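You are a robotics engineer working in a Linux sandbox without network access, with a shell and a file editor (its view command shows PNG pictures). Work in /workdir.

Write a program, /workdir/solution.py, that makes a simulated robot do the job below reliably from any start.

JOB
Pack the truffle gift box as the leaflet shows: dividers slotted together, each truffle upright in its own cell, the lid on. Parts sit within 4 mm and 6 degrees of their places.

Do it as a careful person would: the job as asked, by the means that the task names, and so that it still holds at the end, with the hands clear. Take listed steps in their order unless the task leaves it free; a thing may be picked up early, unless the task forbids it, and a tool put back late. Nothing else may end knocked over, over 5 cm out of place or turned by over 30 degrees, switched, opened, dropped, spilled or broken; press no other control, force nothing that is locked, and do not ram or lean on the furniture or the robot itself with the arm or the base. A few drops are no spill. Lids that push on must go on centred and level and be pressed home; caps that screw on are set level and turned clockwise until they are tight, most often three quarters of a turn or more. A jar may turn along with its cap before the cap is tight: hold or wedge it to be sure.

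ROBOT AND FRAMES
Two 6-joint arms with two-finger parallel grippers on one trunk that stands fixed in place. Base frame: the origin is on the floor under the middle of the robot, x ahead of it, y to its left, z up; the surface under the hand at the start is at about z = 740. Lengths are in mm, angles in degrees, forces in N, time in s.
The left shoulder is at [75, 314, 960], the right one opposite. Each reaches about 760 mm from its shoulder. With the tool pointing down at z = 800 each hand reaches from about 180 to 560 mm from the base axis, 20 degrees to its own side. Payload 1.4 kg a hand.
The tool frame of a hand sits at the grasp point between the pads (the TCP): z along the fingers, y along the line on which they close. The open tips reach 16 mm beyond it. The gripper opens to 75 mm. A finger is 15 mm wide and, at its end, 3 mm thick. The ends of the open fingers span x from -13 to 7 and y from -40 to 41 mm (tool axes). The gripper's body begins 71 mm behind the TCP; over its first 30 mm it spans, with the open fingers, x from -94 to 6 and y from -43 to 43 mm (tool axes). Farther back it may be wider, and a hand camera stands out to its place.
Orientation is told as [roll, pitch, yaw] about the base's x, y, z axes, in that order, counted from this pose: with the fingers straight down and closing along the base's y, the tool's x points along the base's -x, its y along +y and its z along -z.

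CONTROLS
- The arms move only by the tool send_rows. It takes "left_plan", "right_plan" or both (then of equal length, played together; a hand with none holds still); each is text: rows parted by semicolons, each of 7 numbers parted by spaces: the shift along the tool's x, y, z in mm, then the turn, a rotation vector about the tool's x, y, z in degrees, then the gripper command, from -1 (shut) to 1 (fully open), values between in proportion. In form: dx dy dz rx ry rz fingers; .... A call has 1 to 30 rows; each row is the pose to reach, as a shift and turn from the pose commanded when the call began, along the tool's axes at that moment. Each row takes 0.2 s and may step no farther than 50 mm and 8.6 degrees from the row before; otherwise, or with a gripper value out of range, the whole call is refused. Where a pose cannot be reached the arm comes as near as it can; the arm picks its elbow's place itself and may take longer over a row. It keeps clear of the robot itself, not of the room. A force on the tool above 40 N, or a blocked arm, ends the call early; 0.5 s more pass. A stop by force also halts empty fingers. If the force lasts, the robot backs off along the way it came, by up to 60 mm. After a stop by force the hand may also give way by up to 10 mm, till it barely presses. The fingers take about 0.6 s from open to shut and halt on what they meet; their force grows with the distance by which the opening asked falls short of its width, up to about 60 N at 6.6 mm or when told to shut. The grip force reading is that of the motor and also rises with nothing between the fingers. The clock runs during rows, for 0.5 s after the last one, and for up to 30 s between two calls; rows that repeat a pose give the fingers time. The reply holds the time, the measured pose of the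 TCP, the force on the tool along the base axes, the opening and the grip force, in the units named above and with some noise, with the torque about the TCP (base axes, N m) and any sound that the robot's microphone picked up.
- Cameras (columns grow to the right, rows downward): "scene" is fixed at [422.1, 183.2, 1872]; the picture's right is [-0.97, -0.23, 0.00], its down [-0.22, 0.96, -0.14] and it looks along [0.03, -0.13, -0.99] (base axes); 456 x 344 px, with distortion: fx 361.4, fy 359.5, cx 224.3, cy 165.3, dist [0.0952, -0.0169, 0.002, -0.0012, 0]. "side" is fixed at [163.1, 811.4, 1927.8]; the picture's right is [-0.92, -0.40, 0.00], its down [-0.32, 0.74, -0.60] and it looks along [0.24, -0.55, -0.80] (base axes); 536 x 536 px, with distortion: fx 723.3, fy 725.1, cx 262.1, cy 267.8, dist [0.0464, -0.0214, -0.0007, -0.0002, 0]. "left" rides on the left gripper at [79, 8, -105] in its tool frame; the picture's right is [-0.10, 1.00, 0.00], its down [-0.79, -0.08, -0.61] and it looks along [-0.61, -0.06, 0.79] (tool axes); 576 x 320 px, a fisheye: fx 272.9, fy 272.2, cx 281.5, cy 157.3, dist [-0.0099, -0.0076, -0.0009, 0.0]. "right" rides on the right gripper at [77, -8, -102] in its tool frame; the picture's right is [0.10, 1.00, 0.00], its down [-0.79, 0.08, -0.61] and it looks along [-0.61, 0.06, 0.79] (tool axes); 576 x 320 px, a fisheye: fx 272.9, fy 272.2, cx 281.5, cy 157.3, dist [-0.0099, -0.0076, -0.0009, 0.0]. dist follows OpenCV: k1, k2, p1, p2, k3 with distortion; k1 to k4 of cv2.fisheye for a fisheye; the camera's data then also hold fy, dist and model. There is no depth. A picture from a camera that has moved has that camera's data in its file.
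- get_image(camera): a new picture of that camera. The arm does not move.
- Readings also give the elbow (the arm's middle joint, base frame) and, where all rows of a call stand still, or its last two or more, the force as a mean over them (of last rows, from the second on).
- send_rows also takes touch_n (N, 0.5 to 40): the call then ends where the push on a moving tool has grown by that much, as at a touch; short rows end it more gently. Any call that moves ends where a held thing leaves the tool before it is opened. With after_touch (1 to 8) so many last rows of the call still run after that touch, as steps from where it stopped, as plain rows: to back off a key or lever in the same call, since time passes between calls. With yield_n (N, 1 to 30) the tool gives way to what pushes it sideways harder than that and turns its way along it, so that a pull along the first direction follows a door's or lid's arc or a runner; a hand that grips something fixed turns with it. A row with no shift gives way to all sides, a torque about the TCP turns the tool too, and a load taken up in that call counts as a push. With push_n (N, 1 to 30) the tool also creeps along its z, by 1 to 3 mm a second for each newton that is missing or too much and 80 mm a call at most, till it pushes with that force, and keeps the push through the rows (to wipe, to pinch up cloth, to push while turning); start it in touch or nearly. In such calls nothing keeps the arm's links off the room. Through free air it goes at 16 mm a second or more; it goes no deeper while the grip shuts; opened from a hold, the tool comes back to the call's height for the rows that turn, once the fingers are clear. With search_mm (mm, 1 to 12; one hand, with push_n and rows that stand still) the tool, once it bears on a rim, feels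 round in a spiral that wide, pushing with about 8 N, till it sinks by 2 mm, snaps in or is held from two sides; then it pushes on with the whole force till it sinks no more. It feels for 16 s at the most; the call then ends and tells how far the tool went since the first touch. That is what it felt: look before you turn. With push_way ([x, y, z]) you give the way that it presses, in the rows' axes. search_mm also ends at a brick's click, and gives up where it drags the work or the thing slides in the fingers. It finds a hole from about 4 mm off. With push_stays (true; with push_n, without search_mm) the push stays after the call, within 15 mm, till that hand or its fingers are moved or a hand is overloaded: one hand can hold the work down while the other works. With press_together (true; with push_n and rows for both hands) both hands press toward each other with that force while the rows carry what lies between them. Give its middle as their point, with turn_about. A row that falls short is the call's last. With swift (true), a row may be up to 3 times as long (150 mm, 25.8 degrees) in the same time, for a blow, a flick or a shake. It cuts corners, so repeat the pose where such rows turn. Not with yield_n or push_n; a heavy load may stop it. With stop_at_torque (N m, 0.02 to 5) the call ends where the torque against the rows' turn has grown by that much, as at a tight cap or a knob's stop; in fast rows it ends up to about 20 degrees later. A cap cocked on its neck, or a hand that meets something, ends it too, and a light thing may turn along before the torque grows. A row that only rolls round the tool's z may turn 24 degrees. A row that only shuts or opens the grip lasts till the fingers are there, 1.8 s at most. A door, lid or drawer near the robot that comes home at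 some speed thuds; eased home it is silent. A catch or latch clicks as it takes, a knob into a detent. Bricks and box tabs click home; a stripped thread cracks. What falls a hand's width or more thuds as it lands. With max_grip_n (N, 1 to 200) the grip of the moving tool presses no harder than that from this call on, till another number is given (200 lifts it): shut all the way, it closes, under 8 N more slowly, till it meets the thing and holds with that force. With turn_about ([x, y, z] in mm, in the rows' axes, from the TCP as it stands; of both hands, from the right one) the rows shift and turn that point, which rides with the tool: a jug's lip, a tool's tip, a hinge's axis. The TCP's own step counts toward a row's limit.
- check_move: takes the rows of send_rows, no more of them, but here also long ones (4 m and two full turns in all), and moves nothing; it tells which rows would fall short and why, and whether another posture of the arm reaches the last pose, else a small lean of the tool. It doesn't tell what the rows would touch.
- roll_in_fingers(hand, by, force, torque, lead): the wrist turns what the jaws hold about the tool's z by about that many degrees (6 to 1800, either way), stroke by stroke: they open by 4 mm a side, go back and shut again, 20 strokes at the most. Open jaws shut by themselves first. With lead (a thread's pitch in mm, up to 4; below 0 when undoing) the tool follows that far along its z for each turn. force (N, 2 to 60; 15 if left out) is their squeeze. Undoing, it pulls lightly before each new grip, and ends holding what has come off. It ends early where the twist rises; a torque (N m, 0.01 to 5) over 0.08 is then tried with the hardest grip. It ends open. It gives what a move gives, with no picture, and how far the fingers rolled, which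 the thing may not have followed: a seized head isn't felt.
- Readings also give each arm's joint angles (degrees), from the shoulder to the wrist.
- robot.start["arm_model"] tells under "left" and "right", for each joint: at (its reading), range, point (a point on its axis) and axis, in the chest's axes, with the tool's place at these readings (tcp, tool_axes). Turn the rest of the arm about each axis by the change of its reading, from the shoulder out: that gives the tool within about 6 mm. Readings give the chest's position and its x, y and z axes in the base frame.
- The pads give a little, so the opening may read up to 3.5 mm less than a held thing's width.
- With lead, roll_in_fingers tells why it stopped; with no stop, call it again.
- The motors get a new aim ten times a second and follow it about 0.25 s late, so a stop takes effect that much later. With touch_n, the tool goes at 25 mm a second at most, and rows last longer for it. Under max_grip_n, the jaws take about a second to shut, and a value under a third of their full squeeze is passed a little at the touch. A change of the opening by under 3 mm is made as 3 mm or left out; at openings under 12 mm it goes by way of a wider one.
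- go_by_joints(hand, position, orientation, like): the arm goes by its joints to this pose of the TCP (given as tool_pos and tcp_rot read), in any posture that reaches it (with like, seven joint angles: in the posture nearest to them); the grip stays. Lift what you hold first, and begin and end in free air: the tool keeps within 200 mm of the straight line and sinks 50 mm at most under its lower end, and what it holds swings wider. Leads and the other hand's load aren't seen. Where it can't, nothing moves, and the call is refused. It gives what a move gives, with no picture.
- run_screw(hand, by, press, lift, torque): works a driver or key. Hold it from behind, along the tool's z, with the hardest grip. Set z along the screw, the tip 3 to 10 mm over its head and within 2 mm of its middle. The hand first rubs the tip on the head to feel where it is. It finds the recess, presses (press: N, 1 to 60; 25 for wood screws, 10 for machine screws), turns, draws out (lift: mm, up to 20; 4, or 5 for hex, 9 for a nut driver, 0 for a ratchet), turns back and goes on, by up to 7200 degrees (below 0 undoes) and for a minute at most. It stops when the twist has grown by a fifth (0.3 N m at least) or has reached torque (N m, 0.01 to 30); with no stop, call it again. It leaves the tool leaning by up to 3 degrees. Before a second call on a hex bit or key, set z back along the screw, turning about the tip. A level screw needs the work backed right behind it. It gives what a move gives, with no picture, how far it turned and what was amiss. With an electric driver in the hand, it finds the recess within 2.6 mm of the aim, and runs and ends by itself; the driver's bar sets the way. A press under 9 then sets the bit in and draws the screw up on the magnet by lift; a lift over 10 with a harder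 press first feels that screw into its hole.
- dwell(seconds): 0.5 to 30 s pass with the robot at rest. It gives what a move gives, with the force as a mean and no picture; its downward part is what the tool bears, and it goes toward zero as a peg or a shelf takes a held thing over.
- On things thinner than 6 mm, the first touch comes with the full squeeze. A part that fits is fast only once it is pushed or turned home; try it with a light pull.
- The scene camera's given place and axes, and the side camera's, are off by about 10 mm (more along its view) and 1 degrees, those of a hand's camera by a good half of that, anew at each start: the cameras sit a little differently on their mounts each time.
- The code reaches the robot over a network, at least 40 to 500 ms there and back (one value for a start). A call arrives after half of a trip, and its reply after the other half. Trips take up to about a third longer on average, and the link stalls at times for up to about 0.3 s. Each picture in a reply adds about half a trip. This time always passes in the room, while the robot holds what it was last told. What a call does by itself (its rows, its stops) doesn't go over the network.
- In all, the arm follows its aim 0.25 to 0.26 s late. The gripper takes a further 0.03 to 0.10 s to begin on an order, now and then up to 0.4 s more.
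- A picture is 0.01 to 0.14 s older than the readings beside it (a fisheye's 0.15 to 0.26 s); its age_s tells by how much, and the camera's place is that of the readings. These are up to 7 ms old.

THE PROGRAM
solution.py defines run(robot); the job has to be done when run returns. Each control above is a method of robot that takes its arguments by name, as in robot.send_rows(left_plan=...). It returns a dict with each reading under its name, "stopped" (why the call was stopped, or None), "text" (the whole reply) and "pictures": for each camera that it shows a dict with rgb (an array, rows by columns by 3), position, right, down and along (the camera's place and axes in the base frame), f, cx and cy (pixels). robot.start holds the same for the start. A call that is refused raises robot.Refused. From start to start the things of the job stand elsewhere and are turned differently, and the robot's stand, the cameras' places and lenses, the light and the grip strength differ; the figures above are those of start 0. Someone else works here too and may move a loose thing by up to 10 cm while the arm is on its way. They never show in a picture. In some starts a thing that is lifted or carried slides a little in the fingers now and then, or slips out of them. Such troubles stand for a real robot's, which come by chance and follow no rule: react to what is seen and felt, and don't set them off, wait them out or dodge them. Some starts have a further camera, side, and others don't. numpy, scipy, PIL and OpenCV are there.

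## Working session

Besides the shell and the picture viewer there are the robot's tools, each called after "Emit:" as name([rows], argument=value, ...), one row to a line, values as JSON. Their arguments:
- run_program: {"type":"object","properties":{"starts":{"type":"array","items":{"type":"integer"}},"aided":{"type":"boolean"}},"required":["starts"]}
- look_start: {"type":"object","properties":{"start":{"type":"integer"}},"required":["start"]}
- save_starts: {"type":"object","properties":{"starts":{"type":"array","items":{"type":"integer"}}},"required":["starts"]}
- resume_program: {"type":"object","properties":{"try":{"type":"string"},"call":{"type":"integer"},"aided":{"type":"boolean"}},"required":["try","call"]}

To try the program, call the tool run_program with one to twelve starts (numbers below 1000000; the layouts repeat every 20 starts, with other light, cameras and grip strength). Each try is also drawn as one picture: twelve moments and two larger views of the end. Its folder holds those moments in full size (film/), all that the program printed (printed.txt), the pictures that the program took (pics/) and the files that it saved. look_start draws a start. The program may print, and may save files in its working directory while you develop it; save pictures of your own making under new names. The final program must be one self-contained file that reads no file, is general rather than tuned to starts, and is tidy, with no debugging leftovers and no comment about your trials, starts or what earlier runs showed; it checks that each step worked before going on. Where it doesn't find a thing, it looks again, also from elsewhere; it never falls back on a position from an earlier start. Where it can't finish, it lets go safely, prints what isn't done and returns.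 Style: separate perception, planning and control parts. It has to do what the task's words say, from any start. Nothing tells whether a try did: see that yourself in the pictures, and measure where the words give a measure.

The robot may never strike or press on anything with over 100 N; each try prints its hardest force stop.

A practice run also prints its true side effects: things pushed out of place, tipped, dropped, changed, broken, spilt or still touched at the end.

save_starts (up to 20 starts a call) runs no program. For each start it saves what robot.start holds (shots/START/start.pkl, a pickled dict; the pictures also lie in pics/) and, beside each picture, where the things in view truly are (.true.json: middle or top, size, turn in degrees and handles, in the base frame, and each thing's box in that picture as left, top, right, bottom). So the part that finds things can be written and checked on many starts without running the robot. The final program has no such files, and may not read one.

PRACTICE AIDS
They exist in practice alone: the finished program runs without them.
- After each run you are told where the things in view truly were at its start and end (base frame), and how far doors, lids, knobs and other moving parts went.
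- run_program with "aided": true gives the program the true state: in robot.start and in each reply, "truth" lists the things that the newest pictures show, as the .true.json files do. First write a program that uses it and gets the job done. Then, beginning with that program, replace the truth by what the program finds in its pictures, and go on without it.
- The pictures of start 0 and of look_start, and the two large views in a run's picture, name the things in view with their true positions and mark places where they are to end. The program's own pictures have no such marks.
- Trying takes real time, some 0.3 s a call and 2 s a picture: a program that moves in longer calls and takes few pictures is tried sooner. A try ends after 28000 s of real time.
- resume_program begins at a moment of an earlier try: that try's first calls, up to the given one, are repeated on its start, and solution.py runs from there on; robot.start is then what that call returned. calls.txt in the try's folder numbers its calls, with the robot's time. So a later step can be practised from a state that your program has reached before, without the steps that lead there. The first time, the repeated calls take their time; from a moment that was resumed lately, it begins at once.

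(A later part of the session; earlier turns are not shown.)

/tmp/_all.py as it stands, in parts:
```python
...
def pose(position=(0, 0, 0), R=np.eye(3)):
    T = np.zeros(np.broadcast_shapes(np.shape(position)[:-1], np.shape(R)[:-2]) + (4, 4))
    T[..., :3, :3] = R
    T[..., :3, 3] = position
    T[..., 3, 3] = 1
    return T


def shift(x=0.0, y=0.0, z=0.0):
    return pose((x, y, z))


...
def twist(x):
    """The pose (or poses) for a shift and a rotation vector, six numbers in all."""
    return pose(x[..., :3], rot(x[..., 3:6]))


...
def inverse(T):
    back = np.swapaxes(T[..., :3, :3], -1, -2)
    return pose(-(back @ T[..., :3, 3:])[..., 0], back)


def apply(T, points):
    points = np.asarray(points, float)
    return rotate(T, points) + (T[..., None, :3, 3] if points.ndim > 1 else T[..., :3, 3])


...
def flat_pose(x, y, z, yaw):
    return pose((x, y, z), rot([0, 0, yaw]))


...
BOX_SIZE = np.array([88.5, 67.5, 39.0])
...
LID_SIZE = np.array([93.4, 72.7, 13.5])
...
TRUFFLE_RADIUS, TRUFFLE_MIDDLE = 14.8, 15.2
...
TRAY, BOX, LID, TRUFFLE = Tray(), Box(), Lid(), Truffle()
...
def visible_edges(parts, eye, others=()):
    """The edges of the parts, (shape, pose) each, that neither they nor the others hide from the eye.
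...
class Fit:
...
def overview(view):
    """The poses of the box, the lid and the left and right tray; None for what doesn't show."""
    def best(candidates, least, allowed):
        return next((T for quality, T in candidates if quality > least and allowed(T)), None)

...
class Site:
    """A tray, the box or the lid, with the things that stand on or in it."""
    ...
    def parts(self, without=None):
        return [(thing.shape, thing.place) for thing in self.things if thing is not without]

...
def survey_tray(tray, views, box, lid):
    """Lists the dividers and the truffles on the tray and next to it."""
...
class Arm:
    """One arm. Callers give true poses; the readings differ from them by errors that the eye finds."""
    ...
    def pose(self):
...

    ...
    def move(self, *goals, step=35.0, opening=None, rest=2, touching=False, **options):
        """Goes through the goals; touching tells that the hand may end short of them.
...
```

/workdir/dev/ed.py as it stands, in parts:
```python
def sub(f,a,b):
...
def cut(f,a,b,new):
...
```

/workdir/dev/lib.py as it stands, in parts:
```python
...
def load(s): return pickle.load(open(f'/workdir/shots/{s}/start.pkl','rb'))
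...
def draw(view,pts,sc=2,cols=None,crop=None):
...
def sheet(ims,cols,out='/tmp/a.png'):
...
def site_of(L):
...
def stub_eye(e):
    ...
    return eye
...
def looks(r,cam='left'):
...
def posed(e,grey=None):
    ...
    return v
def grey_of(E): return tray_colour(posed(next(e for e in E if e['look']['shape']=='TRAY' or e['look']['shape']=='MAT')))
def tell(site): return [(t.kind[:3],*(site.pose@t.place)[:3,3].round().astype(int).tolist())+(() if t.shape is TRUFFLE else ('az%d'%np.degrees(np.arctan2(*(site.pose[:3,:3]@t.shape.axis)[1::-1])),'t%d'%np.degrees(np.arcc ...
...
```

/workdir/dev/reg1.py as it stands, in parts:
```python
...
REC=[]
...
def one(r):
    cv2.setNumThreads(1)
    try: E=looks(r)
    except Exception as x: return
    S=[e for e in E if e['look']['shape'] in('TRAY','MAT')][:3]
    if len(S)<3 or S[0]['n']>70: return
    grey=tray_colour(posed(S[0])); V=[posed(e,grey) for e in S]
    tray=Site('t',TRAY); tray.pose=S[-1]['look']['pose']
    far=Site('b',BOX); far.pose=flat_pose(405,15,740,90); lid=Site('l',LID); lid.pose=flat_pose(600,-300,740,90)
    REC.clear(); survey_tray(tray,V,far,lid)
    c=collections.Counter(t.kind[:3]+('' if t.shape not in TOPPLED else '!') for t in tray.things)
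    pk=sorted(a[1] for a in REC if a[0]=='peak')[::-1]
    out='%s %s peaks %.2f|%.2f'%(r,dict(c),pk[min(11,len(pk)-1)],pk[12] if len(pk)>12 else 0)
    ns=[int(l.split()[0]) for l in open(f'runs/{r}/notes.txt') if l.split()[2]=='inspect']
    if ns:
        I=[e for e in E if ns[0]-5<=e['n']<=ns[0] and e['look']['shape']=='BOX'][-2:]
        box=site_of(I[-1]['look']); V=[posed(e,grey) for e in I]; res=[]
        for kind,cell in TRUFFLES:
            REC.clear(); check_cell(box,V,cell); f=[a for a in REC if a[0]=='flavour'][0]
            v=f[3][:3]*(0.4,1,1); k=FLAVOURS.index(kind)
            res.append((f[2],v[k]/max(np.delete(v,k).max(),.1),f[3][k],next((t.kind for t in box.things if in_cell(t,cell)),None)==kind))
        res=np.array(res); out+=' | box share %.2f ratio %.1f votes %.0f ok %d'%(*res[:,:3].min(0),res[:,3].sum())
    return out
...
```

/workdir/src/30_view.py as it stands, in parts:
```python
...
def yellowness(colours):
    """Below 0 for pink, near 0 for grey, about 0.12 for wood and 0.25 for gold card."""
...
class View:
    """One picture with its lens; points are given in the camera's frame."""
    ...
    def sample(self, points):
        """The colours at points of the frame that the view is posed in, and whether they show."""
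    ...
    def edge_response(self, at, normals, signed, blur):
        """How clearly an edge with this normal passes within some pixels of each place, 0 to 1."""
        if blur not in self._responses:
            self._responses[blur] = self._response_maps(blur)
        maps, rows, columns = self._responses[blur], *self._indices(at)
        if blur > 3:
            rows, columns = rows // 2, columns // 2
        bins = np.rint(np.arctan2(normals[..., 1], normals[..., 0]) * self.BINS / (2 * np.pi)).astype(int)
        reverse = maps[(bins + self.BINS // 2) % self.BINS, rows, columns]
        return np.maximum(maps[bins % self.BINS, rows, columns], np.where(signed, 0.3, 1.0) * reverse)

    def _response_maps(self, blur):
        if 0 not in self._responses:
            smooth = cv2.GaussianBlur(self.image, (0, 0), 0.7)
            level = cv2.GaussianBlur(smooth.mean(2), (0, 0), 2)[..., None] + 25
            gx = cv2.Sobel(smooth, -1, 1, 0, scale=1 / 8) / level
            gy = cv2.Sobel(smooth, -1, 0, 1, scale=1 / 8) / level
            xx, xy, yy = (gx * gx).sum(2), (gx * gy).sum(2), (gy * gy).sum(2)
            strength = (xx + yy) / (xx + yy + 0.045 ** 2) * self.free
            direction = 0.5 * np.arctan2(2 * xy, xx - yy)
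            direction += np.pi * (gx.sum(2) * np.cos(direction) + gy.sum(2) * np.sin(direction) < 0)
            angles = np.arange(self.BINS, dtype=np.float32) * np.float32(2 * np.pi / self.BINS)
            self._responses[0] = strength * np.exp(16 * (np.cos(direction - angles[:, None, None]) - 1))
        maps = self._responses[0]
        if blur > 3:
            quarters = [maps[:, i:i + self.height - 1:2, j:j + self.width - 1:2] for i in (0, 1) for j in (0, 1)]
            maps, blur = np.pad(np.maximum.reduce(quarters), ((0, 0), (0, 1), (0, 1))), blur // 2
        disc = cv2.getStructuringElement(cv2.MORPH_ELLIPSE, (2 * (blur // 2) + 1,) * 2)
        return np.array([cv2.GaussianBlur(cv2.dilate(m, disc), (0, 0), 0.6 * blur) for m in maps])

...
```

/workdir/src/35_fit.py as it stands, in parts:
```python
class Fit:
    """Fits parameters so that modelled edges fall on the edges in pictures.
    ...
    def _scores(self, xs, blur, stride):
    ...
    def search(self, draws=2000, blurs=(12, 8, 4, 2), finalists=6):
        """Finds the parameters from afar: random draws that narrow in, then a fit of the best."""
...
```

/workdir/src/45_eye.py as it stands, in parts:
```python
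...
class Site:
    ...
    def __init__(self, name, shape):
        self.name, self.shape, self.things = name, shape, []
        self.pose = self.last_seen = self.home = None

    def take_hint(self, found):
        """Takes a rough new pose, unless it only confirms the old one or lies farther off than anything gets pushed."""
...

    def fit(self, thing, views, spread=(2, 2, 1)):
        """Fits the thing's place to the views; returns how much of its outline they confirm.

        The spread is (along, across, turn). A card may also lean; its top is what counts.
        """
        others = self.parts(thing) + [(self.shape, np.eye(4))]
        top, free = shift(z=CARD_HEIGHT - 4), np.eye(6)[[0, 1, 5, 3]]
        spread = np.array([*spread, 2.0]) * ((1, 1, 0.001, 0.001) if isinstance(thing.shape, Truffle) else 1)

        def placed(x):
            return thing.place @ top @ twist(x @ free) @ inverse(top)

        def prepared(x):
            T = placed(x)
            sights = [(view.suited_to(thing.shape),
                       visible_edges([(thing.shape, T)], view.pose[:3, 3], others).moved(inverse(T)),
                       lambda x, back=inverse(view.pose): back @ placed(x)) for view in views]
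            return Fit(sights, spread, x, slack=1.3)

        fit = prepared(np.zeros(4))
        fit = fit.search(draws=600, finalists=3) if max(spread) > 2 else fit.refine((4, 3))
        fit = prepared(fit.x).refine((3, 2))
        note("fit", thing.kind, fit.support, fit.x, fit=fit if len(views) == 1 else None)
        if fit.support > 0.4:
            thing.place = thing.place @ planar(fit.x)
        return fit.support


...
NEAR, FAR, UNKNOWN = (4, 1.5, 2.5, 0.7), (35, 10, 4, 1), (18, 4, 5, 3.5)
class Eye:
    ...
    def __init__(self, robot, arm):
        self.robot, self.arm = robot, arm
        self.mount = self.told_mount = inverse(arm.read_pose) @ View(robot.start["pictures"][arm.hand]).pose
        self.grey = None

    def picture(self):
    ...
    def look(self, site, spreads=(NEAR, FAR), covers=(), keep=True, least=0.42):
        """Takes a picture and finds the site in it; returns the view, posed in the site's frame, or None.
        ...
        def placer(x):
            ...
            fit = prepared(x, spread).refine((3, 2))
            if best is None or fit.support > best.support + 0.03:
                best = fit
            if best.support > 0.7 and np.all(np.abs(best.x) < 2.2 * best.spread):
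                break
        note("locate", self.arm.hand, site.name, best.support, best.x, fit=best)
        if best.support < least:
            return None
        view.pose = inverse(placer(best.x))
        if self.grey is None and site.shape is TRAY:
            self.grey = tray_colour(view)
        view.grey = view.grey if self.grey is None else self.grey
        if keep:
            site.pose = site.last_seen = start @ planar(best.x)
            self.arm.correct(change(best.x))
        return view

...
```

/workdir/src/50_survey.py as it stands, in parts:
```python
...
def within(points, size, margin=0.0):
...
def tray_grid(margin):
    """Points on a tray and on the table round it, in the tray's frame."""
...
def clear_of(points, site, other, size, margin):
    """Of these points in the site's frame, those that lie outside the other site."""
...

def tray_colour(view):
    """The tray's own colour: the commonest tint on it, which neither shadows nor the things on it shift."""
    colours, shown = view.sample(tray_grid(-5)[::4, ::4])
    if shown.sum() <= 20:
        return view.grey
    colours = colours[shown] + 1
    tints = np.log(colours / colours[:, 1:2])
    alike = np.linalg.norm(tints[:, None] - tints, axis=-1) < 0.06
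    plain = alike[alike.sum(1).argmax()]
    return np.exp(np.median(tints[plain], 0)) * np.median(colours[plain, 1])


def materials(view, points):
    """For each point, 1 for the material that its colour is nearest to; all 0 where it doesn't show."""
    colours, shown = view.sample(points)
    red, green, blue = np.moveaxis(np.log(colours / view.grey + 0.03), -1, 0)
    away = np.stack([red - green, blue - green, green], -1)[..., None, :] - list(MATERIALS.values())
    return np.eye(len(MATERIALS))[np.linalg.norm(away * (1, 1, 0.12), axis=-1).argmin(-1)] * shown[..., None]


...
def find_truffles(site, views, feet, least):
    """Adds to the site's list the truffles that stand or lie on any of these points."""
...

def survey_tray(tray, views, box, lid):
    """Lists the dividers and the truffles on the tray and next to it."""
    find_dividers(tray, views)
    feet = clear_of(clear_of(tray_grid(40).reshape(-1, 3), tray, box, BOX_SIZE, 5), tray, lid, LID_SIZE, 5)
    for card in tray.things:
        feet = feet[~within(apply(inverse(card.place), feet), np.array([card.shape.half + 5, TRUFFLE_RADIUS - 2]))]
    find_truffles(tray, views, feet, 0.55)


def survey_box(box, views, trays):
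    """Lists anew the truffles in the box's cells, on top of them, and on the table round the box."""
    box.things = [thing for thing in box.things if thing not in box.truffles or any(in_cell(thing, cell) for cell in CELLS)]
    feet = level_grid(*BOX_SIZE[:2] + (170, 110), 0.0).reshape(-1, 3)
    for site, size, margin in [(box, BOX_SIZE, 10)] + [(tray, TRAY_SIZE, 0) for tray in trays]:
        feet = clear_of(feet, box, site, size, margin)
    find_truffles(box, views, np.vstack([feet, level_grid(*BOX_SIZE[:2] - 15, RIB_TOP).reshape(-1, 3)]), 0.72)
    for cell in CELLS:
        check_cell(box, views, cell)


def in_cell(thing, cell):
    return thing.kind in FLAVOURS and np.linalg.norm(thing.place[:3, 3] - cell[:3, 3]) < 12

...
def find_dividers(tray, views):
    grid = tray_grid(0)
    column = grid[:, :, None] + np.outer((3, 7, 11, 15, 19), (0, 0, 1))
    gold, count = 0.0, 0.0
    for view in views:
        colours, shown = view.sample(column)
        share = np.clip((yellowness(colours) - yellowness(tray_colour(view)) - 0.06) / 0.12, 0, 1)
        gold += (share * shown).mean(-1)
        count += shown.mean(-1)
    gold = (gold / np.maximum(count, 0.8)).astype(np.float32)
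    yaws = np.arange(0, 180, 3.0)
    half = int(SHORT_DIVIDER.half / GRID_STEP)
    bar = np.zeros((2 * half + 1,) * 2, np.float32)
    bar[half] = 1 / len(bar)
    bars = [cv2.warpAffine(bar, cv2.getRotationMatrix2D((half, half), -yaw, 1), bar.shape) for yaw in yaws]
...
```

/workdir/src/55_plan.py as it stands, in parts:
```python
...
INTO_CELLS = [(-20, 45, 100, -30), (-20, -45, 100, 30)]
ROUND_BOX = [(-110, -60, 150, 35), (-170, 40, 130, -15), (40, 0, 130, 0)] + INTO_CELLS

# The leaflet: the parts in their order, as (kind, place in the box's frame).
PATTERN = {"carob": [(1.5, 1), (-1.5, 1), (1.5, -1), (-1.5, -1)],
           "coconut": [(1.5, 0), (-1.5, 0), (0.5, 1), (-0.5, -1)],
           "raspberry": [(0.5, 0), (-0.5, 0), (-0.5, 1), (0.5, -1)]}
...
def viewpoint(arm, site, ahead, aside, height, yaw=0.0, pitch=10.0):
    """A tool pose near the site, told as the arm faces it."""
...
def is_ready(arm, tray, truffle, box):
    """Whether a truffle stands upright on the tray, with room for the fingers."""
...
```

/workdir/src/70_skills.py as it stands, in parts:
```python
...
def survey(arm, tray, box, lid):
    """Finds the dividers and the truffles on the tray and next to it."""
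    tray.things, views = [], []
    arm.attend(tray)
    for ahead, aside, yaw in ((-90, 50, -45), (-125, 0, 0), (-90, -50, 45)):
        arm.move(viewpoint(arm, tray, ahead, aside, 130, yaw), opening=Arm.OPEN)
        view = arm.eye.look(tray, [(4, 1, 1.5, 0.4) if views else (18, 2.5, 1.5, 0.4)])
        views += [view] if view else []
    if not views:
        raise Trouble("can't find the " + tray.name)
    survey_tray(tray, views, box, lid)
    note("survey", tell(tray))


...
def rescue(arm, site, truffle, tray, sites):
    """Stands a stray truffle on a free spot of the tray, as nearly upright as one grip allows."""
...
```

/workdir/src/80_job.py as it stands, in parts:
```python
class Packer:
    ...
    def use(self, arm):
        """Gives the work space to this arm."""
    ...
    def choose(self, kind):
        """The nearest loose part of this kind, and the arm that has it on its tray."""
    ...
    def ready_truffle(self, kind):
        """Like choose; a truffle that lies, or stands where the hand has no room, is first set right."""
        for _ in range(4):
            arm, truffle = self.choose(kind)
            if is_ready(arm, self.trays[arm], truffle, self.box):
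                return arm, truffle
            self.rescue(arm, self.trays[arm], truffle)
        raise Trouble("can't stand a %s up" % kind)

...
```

```bash
cd /workdir; grep -n " TROUBLE\| survey " runs/036_start1009/notes.txt | cut -c1-330 | head -8; cat > /tmp/t.py <<'EOF'
exec(open('/workdir/dev/lib.py').read())
r='036_start1009'
L=pickle.load(open(f'runs/{r}/log.pkl','rb'))
ns=[int(l.split()[0]) for l in open(f'runs/{r}/notes.txt') if l.split()[2]=='survey' and 'ras' in l]
print(ns)
es=[e for e in L if any(n-5<=e['n']<=n for n in ns[:2])]
sheet([e['pic']['rgb'][::-1,::-1,::-1] for e in es],3)
EOF
python /tmp/t.py
```

```text
375:  51  140 survey [('lon', 657, 329, 748), ('lon', 698, 328, 748), ('car', 466, 248, 748), ('car', 467, 306, 748), ('car', 468, 363, 748), ('car', 469, 422, 748), ('ras', 588, 361, 748), ('ras', 586, 304, 748), ('coc', 527, 248, 748), ('ras', 585, 244, 748, 'az-46'), ('coc', 527, 305, 748), ('coc', 529, 363, 748)]
528: 145  395 survey [('sho', 515, -262, 748), ('sho', 480, -263, 748), ('sho', 445, -263, 748)]
927: 411 1039 survey []
1047: 418 1058 survey [('ras', 464, 358, 748), ('ras', 462, 300, 748), ('ras', 467, 416, 748), ('ras', 460, 242, 748)]
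1048: 418 1058 TROUBLE place a coconut truffle can't find a coconut
1208: 438 1120 survey [('ras', 464, 358, 748), ('ras', 462, 300, 748), ('ras', 467, 416, 748), ('ras', 460, 242, 748)]
1216: 445 1138 survey []
1217: 445 1138 TROUBLE place a coconut truffle can't find a coconut
[51, 418, 438, 465, 493, 520]
```

View /tmp/a.png

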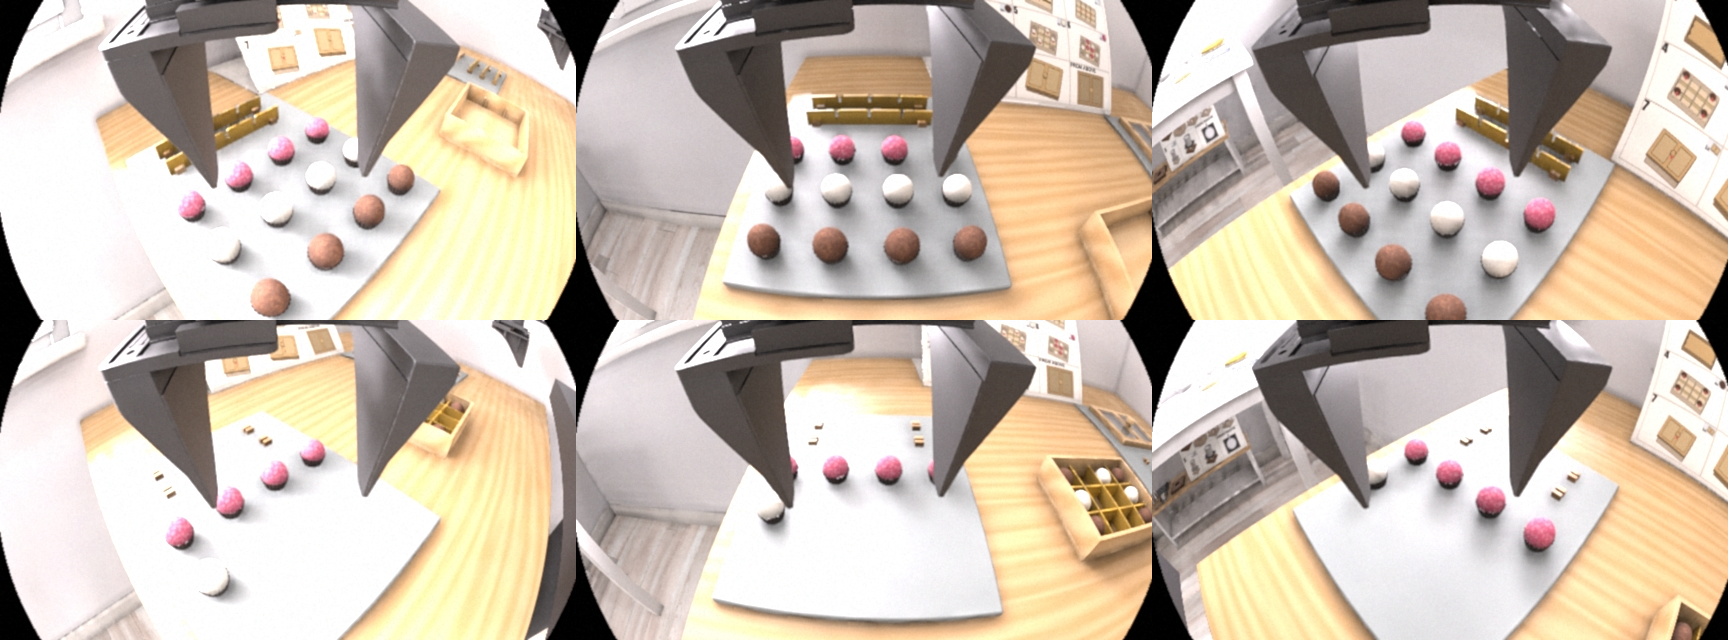

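```bash
cd /workdir; sed -n 20,83p src/35_fit.py
```

```text
            T = placer(x)
            outlines.append(view.outline(apply(T, edges.points[::stride]), rotate(T, edges.tangents[::stride])))
        return outlines

    def _jacobian(self, at, normals):
        nudged = self.x + 0.01 * np.eye(len(self.x))
        pixels = np.concatenate([view.pixels(apply(placer(nudged), edges.points))
                                 for view, edges, placer in self.sights], 1)
        return ((pixels - at) * normals).sum(2).T / 0.01

    def _scores(self, xs, blur, stride):
        responses = [view.edge_response(at, normals, edges.signed[::stride], blur)
                     for (view, edges, _), (at, normals) in zip(self.sights, self._outlines(xs, stride))]
        return np.concatenate(responses, -1).mean(-1) - 0.002 * ((xs / self.spread) ** 2).sum(-1)

    def search(self, draws=2000, blurs=(12, 8, 4, 2), finalists=6):
        """Finds the parameters from afar: random draws that narrow in, then a fit of the best."""
        if not self.sights:
            return self
        random = np.random.default_rng(0)
        stride = max(1, sum(len(edges) for _, edges, _ in self.sights) // 130)
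        xs = random.normal(size=(draws, len(self.x))) * self.spread * 1.2
        xs[0] = self.x
        at, normals = (np.vstack(part) for part in zip(*self._outlines(self.x)))
        jacobian = self._jacobian(at, normals)
        stiffness = jacobian.T @ jacobian / len(at)
        for blur in blurs:
            best = self._distinct(xs, self._scores(xs, blur, stride), stiffness, blur / 3, 40)
            steps = np.linalg.inv(stiffness * 9 / blur ** 2 + np.diag(6 / self.spread ** 2))
            xs = np.repeat(best, 30, 0)
            xs = np.vstack([best, xs + random.normal(size=xs.shape) @ np.linalg.cholesky(steps).T])
        results = []
        for x in [self.x, *self._distinct(xs, self._scores(xs, blurs[-1], stride), stiffness, 2.5, finalists)]:
            self.x = x
            self.refine((5, 3, 2))
            results.append((self.weights.sum() - 0.5 * ((self.x / self.spread) ** 2).sum(), self.x))
        self.x = max(results, key=lambda result: result[0])[1]
        return self.refine((2, 2))

    @staticmethod
    def _distinct(xs, scores, stiffness, gap, count):
        """The best of xs that lie at least gap pixels from each other."""
        xs, chosen = xs[np.argsort(-scores)], []
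        while len(xs) and len(chosen) < count:
            chosen.append(xs[0])
            away = xs - xs[0]
            xs = xs[((away @ stiffness) * away).sum(1) > gap ** 2]
        return np.array(chosen)

    def refine(self, reaches=(6, 4, 2.5, 2)):
        for reach in reaches if self.sights else ():
            self._step(max(reach, 2 * self.slack))
        return self

    def _step(self, reach):
        outlines = self._outlines(self.x)
        self.shown = [view.shows(at) for (view, _, _), (at, _) in zip(self.sights, outlines)]
        found = [view.edges_near(at, normals, edges.signed, reach)
                 for (view, edges, _), (at, normals) in zip(self.sights, outlines)]
        at, normals = (np.vstack(part) for part in zip(*outlines))
        offsets, strengths = (np.vstack(part) for part in zip(*found))
        clear = strengths ** 2 / (strengths ** 2 + 0.04 ** 2) * np.concatenate(self.shown)[:, None]
        jacobian = self._jacobian(at, normals)
        prior = np.diag(self.spread ** -2.0)
```

```bash
cd /workdir; cat > /tmp/t.py <<'EOF'
exec(open('/workdir/dev/lib.py').read())
def note(tag,*a,**k):
    if tag in('peak','flavour','stance'): print(tag,*['%.2f'%x if isinstance(x,float) else x for x in a],end='\n' if tag=='stance' else ' | ')
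r='036_start1009'; E=looks(r); grey=grey_of(E); print(grey); ims=[]
for n in (51,418):
    S=[e for e in E if n-5<=e['n']<=n]; V=[posed(e,grey) for e in S]
    tray=Site('t',TRAY); tray.pose=S[-1]['look']['pose']
    far=Site('b',BOX); far.pose=flat_pose(405,15,740,90); lid=Site('l',LID); lid.pose=flat_pose(600,-300,740,90)
    survey_tray(tray,V,far,lid); print()
    for v in V:
        eye=v.pose[:3,3]; P=visible_edges([(TRAY,np.eye(4))],eye).points; Q=visible_edges(tray.parts(),eye).points
        ims.append(draw(v,[apply(inverse(v.pose),P),apply(inverse(v.pose),Q)],sc=1.5,crop=(90,50,500,320),cols=[(255,0,0),(0,160,0)]*3))
sheet(ims,3)
EOF
python /tmp/t.py | cut -c1-250; grep " locate left left" runs/036_start1009/notes.txt | head -4
```

```text
[249.19 247.63 248.05]
peak 0.71 [-117.3  -87.1    8. ] | flavour carob 1.00 [171.25   5.81   0.    29.71   0.     0.     0.  ] | stance 0.68 0.66
peak 0.67 [-117.3  -29.6    8. ] | flavour carob 1.00 [198.45  17.08   0.    23.75   0.36   0.     0.  ] | stance 0.60 0.61
peak 0.65 [-117.3   25.4    8. ] | flavour carob 0.97 [178.58  21.91   0.    33.04   6.62   0.     0.  ] | stance 0.59 0.57
peak 0.60 [-117.3   82.9    8. ] | flavour carob 0.96 [166.27  21.06   0.    32.93   9.19   0.     0.  ] | stance 0.73 0.64
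peak 0.56 [ 0.2 25.4  8. ] | flavour raspberry 1.00 [  9.18  56.25 158.28  16.12   0.     0.     0.  ] | stance 0.71 0.64
peak 0.52 [  0.2 -29.6   8. ] | flavour raspberry 1.00 [  4.4   54.5  172.24  12.82   0.     0.     0.  ] | stance 0.66 0.63
peak 0.52 [-54.8 -87.1   8. ] | flavour coconut 1.00 [  0.   192.62   0.     2.66   0.     0.     0.  ] | stance 0.68 0.66
peak 0.52 [ 0.2 80.4  8. ] | flavour raspberry 1.00 [  5.86  58.53 105.87  21.65   0.     0.     0.  ] | stance 0.32 0.51
peak 0.48 [  0.2 -87.1   8. ] | flavour raspberry 1.00 [  5.23  37.93 106.85  11.54   0.     0.     0.  ] | stance 0.58 0.69
peak 0.38 [-54.8 -29.6   8. ] | flavour coconut 1.00 [  0.   237.11   0.     4.52   0.     0.     0.  ] | stance 0.64 0.52
peak 0.33 [-54.8  27.9   8. ] | flavour coconut 1.00 [  0.   241.14   0.     1.64   0.     0.     0.  ] | stance 0.65 0.58

peak 0.65 [ 2.7 27.9  8. ] | flavour raspberry 1.00 [  3.17  36.46 172.47  14.43   0.     0.     0.  ] | stance 0.75 0.59
peak 0.59 [  2.7 -29.6   8. ] | flavour raspberry 1.00 [  6.41  39.57 182.33  14.23   0.     0.     0.  ] | stance 0.82 0.63
peak 0.56 [ 2.7 85.4  8. ] | flavour raspberry 1.00 [  4.99  46.81 105.22   8.01   0.     0.     0.  ] | stance 0.69 0.59
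peak 0.53 [  2.7 -87.1   8. ] | flavour raspberry 1.00 [  4.93  31.17 119.51   5.22   0.     0.     0.  ] | stance 0.84 0.71

  47   98 locate left left tray 0.59 [10.91 -6.59 -1.11  0.51 -0.08 -0.13]
  49  126 locate left left tray 0.84 [ 3.78 -9.65 -0.15  0.92  0.26 -0.35]
  51  130 locate left left tray 0.86 [-0.26 -3.36 -0.08  0.36 -0.37  0.25]
  53  151 locate left left tray 0.92 [ 3.83  6.09  0.78 -1.61 -0.84  0.56]
```

View /tmp/a.png

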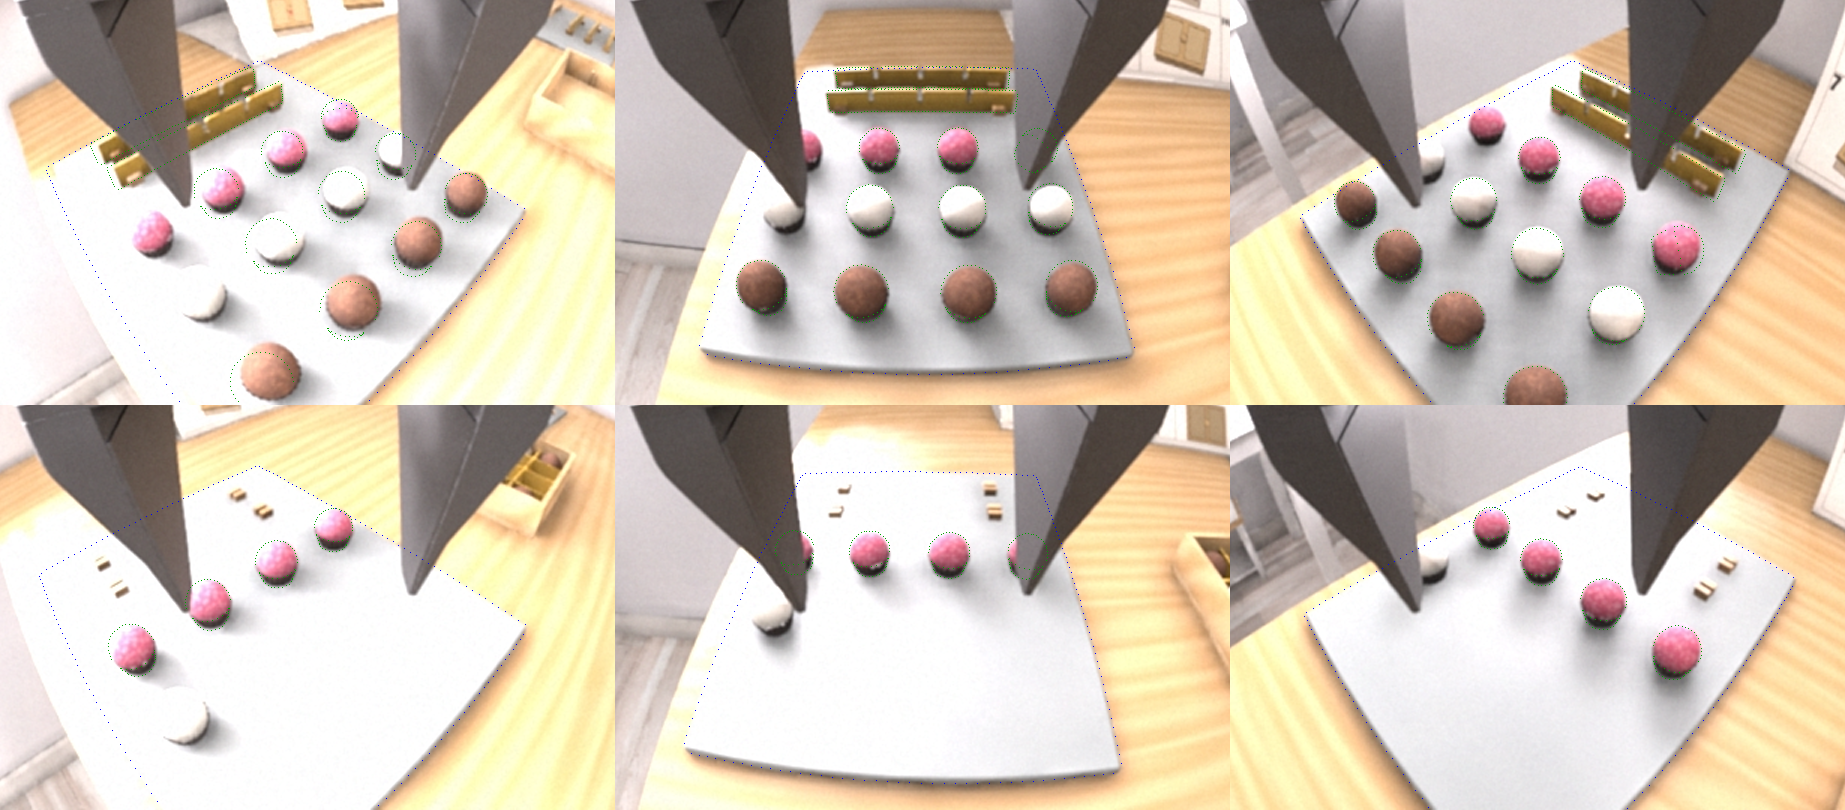

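```bash
cd /workdir; awk '$1>245 && $1<411 && $3=="fit" {printf "%s:%s ", substr($4,1,3), $5}' runs/036_start1009/notes.txt | cut -c1-900; echo; awk '$3=="locate" {printf "%s ", $(NF>12?0:0)}' /dev/null; grep " locate " runs/036_start1009/notes.txt | grep -o "tray 0\.[0-9]*" | awk '{printf "%s ",$2}' | cut -c1-500; echo; sed -n '/^class Truffle/,/^class Lid\|^class Box\|^TRAY\|^def /p' src/25_shapes.py | head -50; sed -n '/step calibrate the right/,/step place a long/p' runs/036_start1016/notes.txt | grep "locate\|learn\|TROUBLE" | cut -c1-160 | head -14
```

```text
car:0.83 car:0.85 car:0.85 car:0.82 car:0.85 car:0.77 car:0.83 car:0.69 car:0.87 car:0.83 car:0.79 car:1.00 car:0.77 car:0.81 car:0.81 car:0.92 coc:0.94 coc:0.98 coc:0.88 coc:0.85 coc:0.91 coc:0.87 coc:1.00 coc:0.72 coc:0.79 coc:0.81 coc:0.84 

0.59 0.84 0.86 0.92 0.92 0.94 0.96 0.95 0.90 0.92 0.97 0.95 0.95 0.91 0.87 0.84 0.93 0.90 0.95 0.89 0.78 0.75 0.75 0.86 0.81 0.81 0.82 0.80 0.81 0.85 0.81 0.80 0.68 0.69 0.70 0.73 0.69 0.71 0.71 0.75 0.99 0.95 0.95 0.64 0.76 0.76 0.65 0.79 0.76 0.99 0.95 0.95 0.62 0.75 0.73 0.99 0.97 0.95 0.63 0.76 0.79 0.98 0.95 0.95 0.59 0.82 0.77 0.99 0.94 0.95 

class Truffle(Shape):
    """A ball in a cup, with its top along the axis. However it lies, its frame stays level under the ball's middle."""

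    CENTRE = np.array([0, 0, TRUFFLE_MIDDLE])

    def __init__(self, axis=UP):
        self.axis = axis
        self.stance = pose(self.CENTRE, rot(unit(np.cross(UP, axis)) * np.degrees(np.arccos(axis[2])))) @ pose(-self.CENTRE)
        super().__init__(Edges(), [block(x, y, 0, 2 * TRUFFLE_MIDDLE) for x, y in ((14, 7), (11, 11), (7, 14))])

    @staticmethod
    def rims(centres, eye, count):
        """Points and tangents round the outlines of balls, lowest point first."""
        ray = centres[..., None, :] - eye
        share = TRUFFLE_RADIUS / np.linalg.norm(ray, axis=-1, keepdims=True)
        across = unit(np.cross(ray, [0.01, 0.02, 1]))
        down = np.cross(unit(ray), across)
        angles = np.linspace(0, 2 * np.pi, count, endpoint=False)[:, None]
        outward = np.cos(angles) * down + np.sin(angles) * across
        points = centres[..., None, :] - ray * share ** 2 + outward * TRUFFLE_RADIUS * np.sqrt(1 - share ** 2)
        return points, np.cross(unit(ray), outward)

    def outline(self, eye):
        return self._upright_outline(apply(inverse(self.stance), eye)).moved(self.stance)

    def _upright_outline(self, eye):
        ball = Edges(*self.rims(self.CENTRE, eye, 44))
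        edges = ball[ball.points[:, 2] > TRUFFLE_MIDDLE - 1]
        flare = (CUP_RIM - CUP_FOOT) / CUP_HEIGHT
        steepness = (CUP_FOOT + flare * eye[2]) / max(np.hypot(*eye[:2]), 1e-6)
        if abs(steepness) > 0.8:
            return edges
        angles = np.arctan2(eye[1], eye[0]) + np.linspace(-1, 1, 11) * np.arccos(steepness)
        outward = np.stack([np.cos(angles), np.sin(angles), 0 * angles], 1)
        along = np.cross(UP, outward)
        foot, rim = CUP_FOOT * outward, CUP_RIM * outward + (0, 0, CUP_HEIGHT)
        bottom = Edges(foot, along, outward).moved(turn(z=0 if eye[2] > 0 else 180))
        edges += bottom + Edges(rim, along, UP)[1:-1]
        return sum((Edges.line([foot[k], rim[k]], 2.5, outward[k]) for k in (0, -1)), edges)

    def hides(self, points, eye):
        ray = points - eye
        along = np.clip(((self.CENTRE - eye) * ray).sum(1) / (ray * ray).sum(1), 0, 1)
        return np.linalg.norm(eye + along[:, None] * ray - self.CENTRE, axis=1) < TRUFFLE_RADIUS - 0.2


TRAY, BOX, LID, TRUFFLE = Tray(), Box(), Lid(), Truffle()
  39   88 locate right box 0.93 [-10.08  -2.16   0.58  -1.48  -1.49   1.75]
  40   90 locate right box 0.92 [ 0.02 -0.08  0.    0.07 -0.01  0.02]
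  40   90 learn right [ 2.3   0.06 -0.    7.44  6.38 -1.59 -0.   -0.    0.01] 0.57
  42   95 locate right box 0.91 [-38.01  86.98  -0.81  -0.13  -0.37   0.23]
  42   95 learn right [ 10.52  -5.15 -72.62  10.77  -6.63  -1.76 127.4  -80.74 -72.66] 18.16
  42   95 TROUBLE calibrate the right arm the looks at the box don't agree
  46  116 locate left box 0.92 [26.64  1.31 -0.54  2.13 -0.11  0.02]
  48  121 locate left box 0.88 [-0.8  -0.26  0.23 -0.45 -0.26 -0.1 ]
  50  125 locate left box 0.89 [ 1.53 -0.65 -0.23  0.41  0.02  0.04]
  57  166 locate left box 0.94 [-0.24 10.24  1.67 -0.86  0.41  0.27]
  60  173 locate right box 0.93 [-10.74  -1.95   0.62  -1.17  -1.48   1.68]
  61  176 locate right box 0.93 [-0.11 -0.06 -0.01 -0.05  0.01 -0.  ]
  61  176 learn right [ 2.22  0.01  0.    7.09  6.25 -1.4  -0.   -0.    0.  ] 0.55
  63  180 locate right box 0.93 [-1.82 -1.34  0.05 -1.49  0.26  0.23]
```

```bash
cd /workdir; cat > dev/mem.py <<'EOF'
exec(open('/workdir/dev/lib.py').read())
import resource,time
def rss(): return resource.getrusage(resource.RUSAGE_SELF).ru_maxrss//1024
E=pickle.load(open('/tmp/few.pkl','rb')); print('base',rss())
t=time.time(); d=load(0); print({k:v[:2,3].round() for k,v in overview(View(d['pictures']['side'])).items()},'overview',rss(),round(time.time()-t,1))
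t=time.time(); V=[]
for e in E:
    s=site_of(e['look']); eye=stub_eye(e); eye.grey=np.full(3,125.); V.append(eye.look(s,[FAR]))
print('looks',rss(),round(time.time()-t,1)); t=time.time()
far=Site('b',BOX); far.pose=flat_pose(405,15,740,90); lid=Site('l',LID); lid.pose=flat_pose(600,-300,740,90)
s.things=[]; survey_tray(s,V,far,lid); print(len(s.things),'survey',rss(),round(time.time()-t,1))
EOF
python - <<'EOF'
exec(open('/workdir/dev/lib.py').read())
E=looks('035_start1002'); pickle.dump([e for e in E if e['look']['shape']=='TRAY'][:3],open('/tmp/few.pkl','wb'))
EOF
python dev/mem.py
cat > /tmp/e.py <<'EOF'
import sys; sys.path.insert(0,'/workdir/dev')
from ed import *
sub('src/30_view.py','np.where(signed, 0.3, 1.0) * reverse)\n','np.where(signed, 0.3, 1.0) * reverse) / 255\n')
sub('src/30_view.py','''    def _response_maps(self, blur):
''','''    def _response_maps(self, blur):
        """One map of bytes for each direction."""
''')
sub('src/30_view.py','''            self._responses[0] = strength * np.exp(16 * (np.cos(direction - angles[:, None, None]) - 1))
''','''            self._responses[0] = np.array([np.uint8(255 * strength * np.exp(16 * (np.cos(direction - angle) - 1)) + 0.5)
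                                           for angle in angles])
''')
sub('src/35_fit.py','''    def _scores(self, xs, blur, stride):
''','''    def _scores(self, xs, blur, stride):
        if len(xs) > 1500:
            return np.concatenate([self._scores(half, blur, stride) for half in np.array_split(xs, 2)])
''')
# colours
cut('src/50_survey.py','def tray_colour(view):','def materials','''def tray_colour(views):
    """The tray's own colour: the commonest tint on it, which neither shadows, glare nor the things on it shift."""
    colours = np.vstack([colours[shown] for colours, shown in (view.sample(tray_grid(-5)[::6, ::6]) for view in views)])
    colours = colours[colours.max(1) < 245] + 1
    if len(colours) < 20:
        return views[0].grey
    tints = np.log(colours / colours[:, 1:2])
    alike = np.array([np.linalg.norm(tints - tint, axis=1) < 0.06 for tint in tints])
    plain = alike[alike.sum(1).argmax()]
    return np.exp(np.median(tints[plain], 0)) * np.median(colours[plain, 1])


''')
sub('src/50_survey.py','yellowness(tray_colour(view))','yellowness(view.grey)')
cut('src/50_survey.py','def survey_tray(','def survey_box','''def survey_tray(tray, views, box, lid):
    """Lists the dividers and the truffles on the tray and next to it.

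    The tray's rim alone may leave a view some pixels off, so the things first found serve to align the views anew.
    """
    grey = tray_colour(views)
    for _ in range(2):
        for view in views:
            view.grey = grey
            if tray.truffles:
                tray.align(view)
        tray.things = []
        find_dividers(tray, views)
        feet = clear_of(clear_of(tray_grid(40).reshape(-1, 3), tray, box, BOX_SIZE, 5), tray, lid, LID_SIZE, 5)
        for card in tray.things:
            feet = feet[~within(apply(inverse(card.place), feet), np.array([card.shape.half + 5, TRUFFLE_RADIUS - 2]))]
        find_truffles(tray, views, feet, 0.55)
        if not tray.truffles:
            break


''')
sub('src/45_eye.py','''    def fit(self, thing, views, spread=(2, 2, 1)):''','''    def align(self, view):
        """Corrects the view's pose by all that is listed on the site."""
        back = inverse(view.pose)
        sights = self.sights(view, view.pose[:3, 3], lambda x: back @ twist(x), [])
        fit = Fit(sights, (3, 3, 2.5, 0.5, 0.5, 1), slack=1.75).search(draws=1000)
        note("align", fit.support, fit.x)
        view.pose = inverse(back @ twist(fit.x))

    def fit(self, thing, views, spread=(2, 2, 1)):''')
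sub('src/45_eye.py','''        self.pose = self.last_seen = self.home = None
''','''        self.pose = self.last_seen = self.home = None
        self.surveys = 0
''')
sub('src/45_eye.py','''        self.mount = self.told_mount = inverse(arm.read_pose) @ View(robot.start["pictures"][arm.hand]).pose
        self.grey = None
''','''        first = View(robot.start["pictures"][arm.hand])
        self.mount = self.told_mount = inverse(arm.read_pose) @ first.pose
        self.grey = first.grey
''')
sub('src/45_eye.py','''        if self.grey is None and site.shape is TRAY:
            self.grey = tray_colour(view)
        view.grey = view.grey if self.grey is None else self.grey
''','')
sub('src/45_eye.py','''        view.pose = inverse(placer(best.x))
''','''        view.pose, view.grey = inverse(placer(best.x)), self.grey
''')
sub('src/55_plan.py','''+ INTO_CELLS
''','''+ INTO_CELLS
# The same for a tray. Each survey shifts them otherwise, so that the fingers hide other parts of it.
ROUND_TRAY = np.array([(-90, 50, 130, -45), (-125, 0, 130, 0), (-90, -50, 130, 45)])
SURVEY_SHIFTS = [(0, 0, 0, 0), (40, 25, 0, 0), (40, -25, 0, 0), (0, 35, 25, -10), (0, -35, 25, 10), (65, 0, 15, 0)]
''')
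sub('src/70_skills.py','''    for ahead, aside, yaw in ((-90, 50, -45), (-125, 0, 0), (-90, -50, 45)):
        arm.move(viewpoint(arm, tray, ahead, aside, 130, yaw), opening=Arm.OPEN)
''','''    stances = ROUND_TRAY + SURVEY_SHIFTS[tray.surveys % len(SURVEY_SHIFTS)]
    tray.surveys += 1
    for stance in stances:
        arm.move(viewpoint(arm, tray, *stance), opening=Arm.OPEN)
''')
sub('src/70_skills.py','''    survey_tray(tray, views, box, lid)
''','''    survey_tray(tray, views, box, lid)
    arm.eye.grey = views[0].grey
''')
sub('src/80_job.py','''        """Like choose; a truffle that lies, or stands where the hand has no room, is first set right."""
        for _ in range(4):
            arm, truffle = self.choose(kind)
            if is_ready(arm, self.trays[arm], truffle, self.box):
                return arm, truffle
            self.rescue(arm, self.trays[arm], truffle)
''','''        """Like choose. A truffle that lies, or stands where the hand has no room, is looked at again and then set right."""
        for looks in range(5):
            arm, truffle = self.choose(kind)
            if is_ready(arm, self.trays[arm], truffle, self.box):
                return arm, truffle
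            if looks:
                self.rescue(arm, self.trays[arm], truffle)
            else:
                survey(self.use(arm), self.trays[arm], self.box, self.lid)
''')
sub('dev/lib.py',"def grey_of(E): return tray_colour(posed(next(e for e in E if e['look']['shape']=='TRAY' or e['look']['shape']=='MAT')))","def grey_of(E): return tray_colour([posed(e) for e in E if e['look']['shape'] in('TRAY','MAT')][:3])")
sub('dev/reg1.py',"grey=tray_colour(posed(S[0]))","grey=grey_of(E)")
sub('dev/reg1.py',"    pk=sorted(","    al=[a for a in REC if a[0]=='align']; REC[:]=REC[max([i for i,a in enumerate(REC) if a[0]=='align'],default=0):]; st=sorted(a[1] for a in REC if a[0]=='stance')[::-1]\n    pk=sorted(")
sub('dev/reg1.py',"    ns=[int","    out+=' sup %.2f|%.2f al %.1f'%(st[min(11,len(st)-1)],st[12] if len(st)>12 else 0,max([abs(a[2][:3]).max() for a in al],default=0))\n    ns=[int")
sub('dev/reg1.py',"(r,dict(c),","(r[:3]+'_'+r[9:],' '.join('%s%d'%kv for kv in sorted(c.items())),")
EOF
python /tmp/e.py; python dev/mem.py
```

```text
base 93
{'left': array([579., 355.]), 'right': array([ 574., -279.]), 'lid': array([ 632., -272.]), 'box': array([561., -36.])} overview 243 4.9
looks 479 2.6
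14 survey 578 5.4
base 93
{'left': array([579., 355.]), 'right': array([ 574., -279.]), 'lid': array([ 632., -272.]), 'box': array([561., -36.])} overview 185 4.7
looks 189 2.2
14 survey 319 8.4
```

```bash
cd /workdir; time J=2 OMP_NUM_THREADS=1 python dev/reg1.py 025_start11 031 035 036 2>&1 | cut -c1-150
```

```text
025_110 car4 coc4 lon2 ras4 peaks 0.56|0.34 sup 0.85|0.35 al 0.5
025_111 car4 coc4 lon2 ras4 peaks 0.58|0.36 sup 0.84|0.33 al 0.4
025_112 car4 coc4 lon2 ras4 peaks 0.62|0.36 sup 0.86|0.36 al 1.0
031_108 car4 coc4 lon2 ras4 peaks 0.55|0.31 sup 0.86|0.32 al 0.5 | box share 0.85 ratio 79.5 votes 80 ok 12
031_113 car4 coc4 lon2 ras4 peaks 0.57|0.30 sup 0.87|0.31 al 0.6 | box share 0.83 ratio 52.5 votes 65 ok 12
031_114 car4 coc4 lon2 ras4 peaks 0.55|0.31 sup 0.83|0.34 al 0.3 | box share 0.84 ratio 58.6 votes 83 ok 12
031_115 car4 coc4 lon2 ras4 peaks 0.56|0.34 sup 0.83|0.51 al 0.5
031_116 car4 coc4 lon2 ras4 peaks 0.58|0.31 sup 0.84|0.30 al 1.5 | box share 0.86 ratio 58.3 votes 73 ok 12
031_117 car4 coc4 lon2 ras4 peaks 0.55|0.36 sup 0.83|0.31 al 0.4 | box share 0.86 ratio 42.3 votes 70 ok 12
031_118 car4 coc4 lon2 ras4 peaks 0.57|0.36 sup 0.84|0.44 al 0.4 | box share 0.83 ratio 88.4 votes 75 ok 12
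031_119 car4 coc4 lon2 ras4 peaks 0.56|0.37 sup 0.84|0.33 al 0.4 | box share 0.79 ratio 54.6 votes 71 ok 12
035_1001 car4 coc4 lon2 ras4 peaks 0.58|0.31 sup 0.85|0.35 al 0.9 | box share 0.87 ratio 57.8 votes 88 ok 12
035_1002 car4 coc4 lon2 ras4 peaks 0.54|0.33 sup 0.84|0.33 al 0.7 | box share 0.80 ratio 39.4 votes 64 ok 12
035_1003 car4 coc4 lon2 ras4 peaks 0.60|0.31 sup 0.85|0.25 al 0.3 | box share 0.87 ratio 89.4 votes 68 ok 12
035_1008 car4 coc4 lon2 ras4 peaks 0.50|0.33 sup 0.84|0.31 al 0.8 | box share 0.71 ratio 42.5 votes 68 ok 12
035_1015 car4 coc4 lon2 ras4 peaks 0.56|0.34 sup 0.84|0.51 al 0.9 | box share 0.88 ratio 48.0 votes 63 ok 12
036_1005 car4 coc4 lon2 ras4 peaks 0.59|0.32 sup 0.85|0.47 al 0.4 | box share 0.86 ratio 84.4 votes 81 ok 12
036_1006 car4 coc4 lon2 ras4 peaks 0.54|0.35 sup 0.84|0.33 al 0.5 | box share 0.76 ratio 38.4 votes 58 ok 12
036_1007 car4 coc4 lon2 ras4 peaks 0.55|0.32 sup 0.85|0.43 al 0.4 | box share 0.80 ratio 35.2 votes 69 ok 12
036_1009 car4 coc3 lon2 ras4 peaks 0.31|0.00 sup 0.27|0.00 al 5.4
036_1010 car4 coc4 lon2 ras4 peaks 0.54|0.32 sup 0.83|0.32 al 0.5 | box share 0.81 ratio 102.4 votes 72 ok 12
036_1011 car4 coc4 lon2 ras4 peaks 0.60|0.00 sup 0.83|0.00 al 0.4 | box share 0.85 ratio 35.3 votes 79 ok 12
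036_1012 car4 coc4 lon2 ras4 peaks 0.54|0.31 sup 0.82|0.28 al 0.5 | box share 0.84 ratio 55.9 votes 69 ok 12
036_1013 car4 coc4 coc!1 lon2 ras4 peaks 0.61|0.32 sup 0.85|0.44 al 0.4 | box share 0.87 ratio 114.1 votes 75 ok 12
036_1014 car4 coc4 lon2 ras4 peaks 0.52|0.31 sup 0.82|0.37 al 0.4 | box share 0.84 ratio 49.6 votes 73 ok 12
036_1016 car4 coc4 lon2 ras4 peaks 0.60|0.00 sup 0.85|0.00 al 0.5 | box share 0.81 ratio 52.6 votes 73 ok 12
036_1017 car4 coc4 lon2 ras4 peaks 0.60|0.31 sup 0.85|0.28 al 0.5 | box share 0.80 ratio 47.9 votes 80 ok 12
real	3m5.792s
user	5m32.324s
sys	0m4.703s
```

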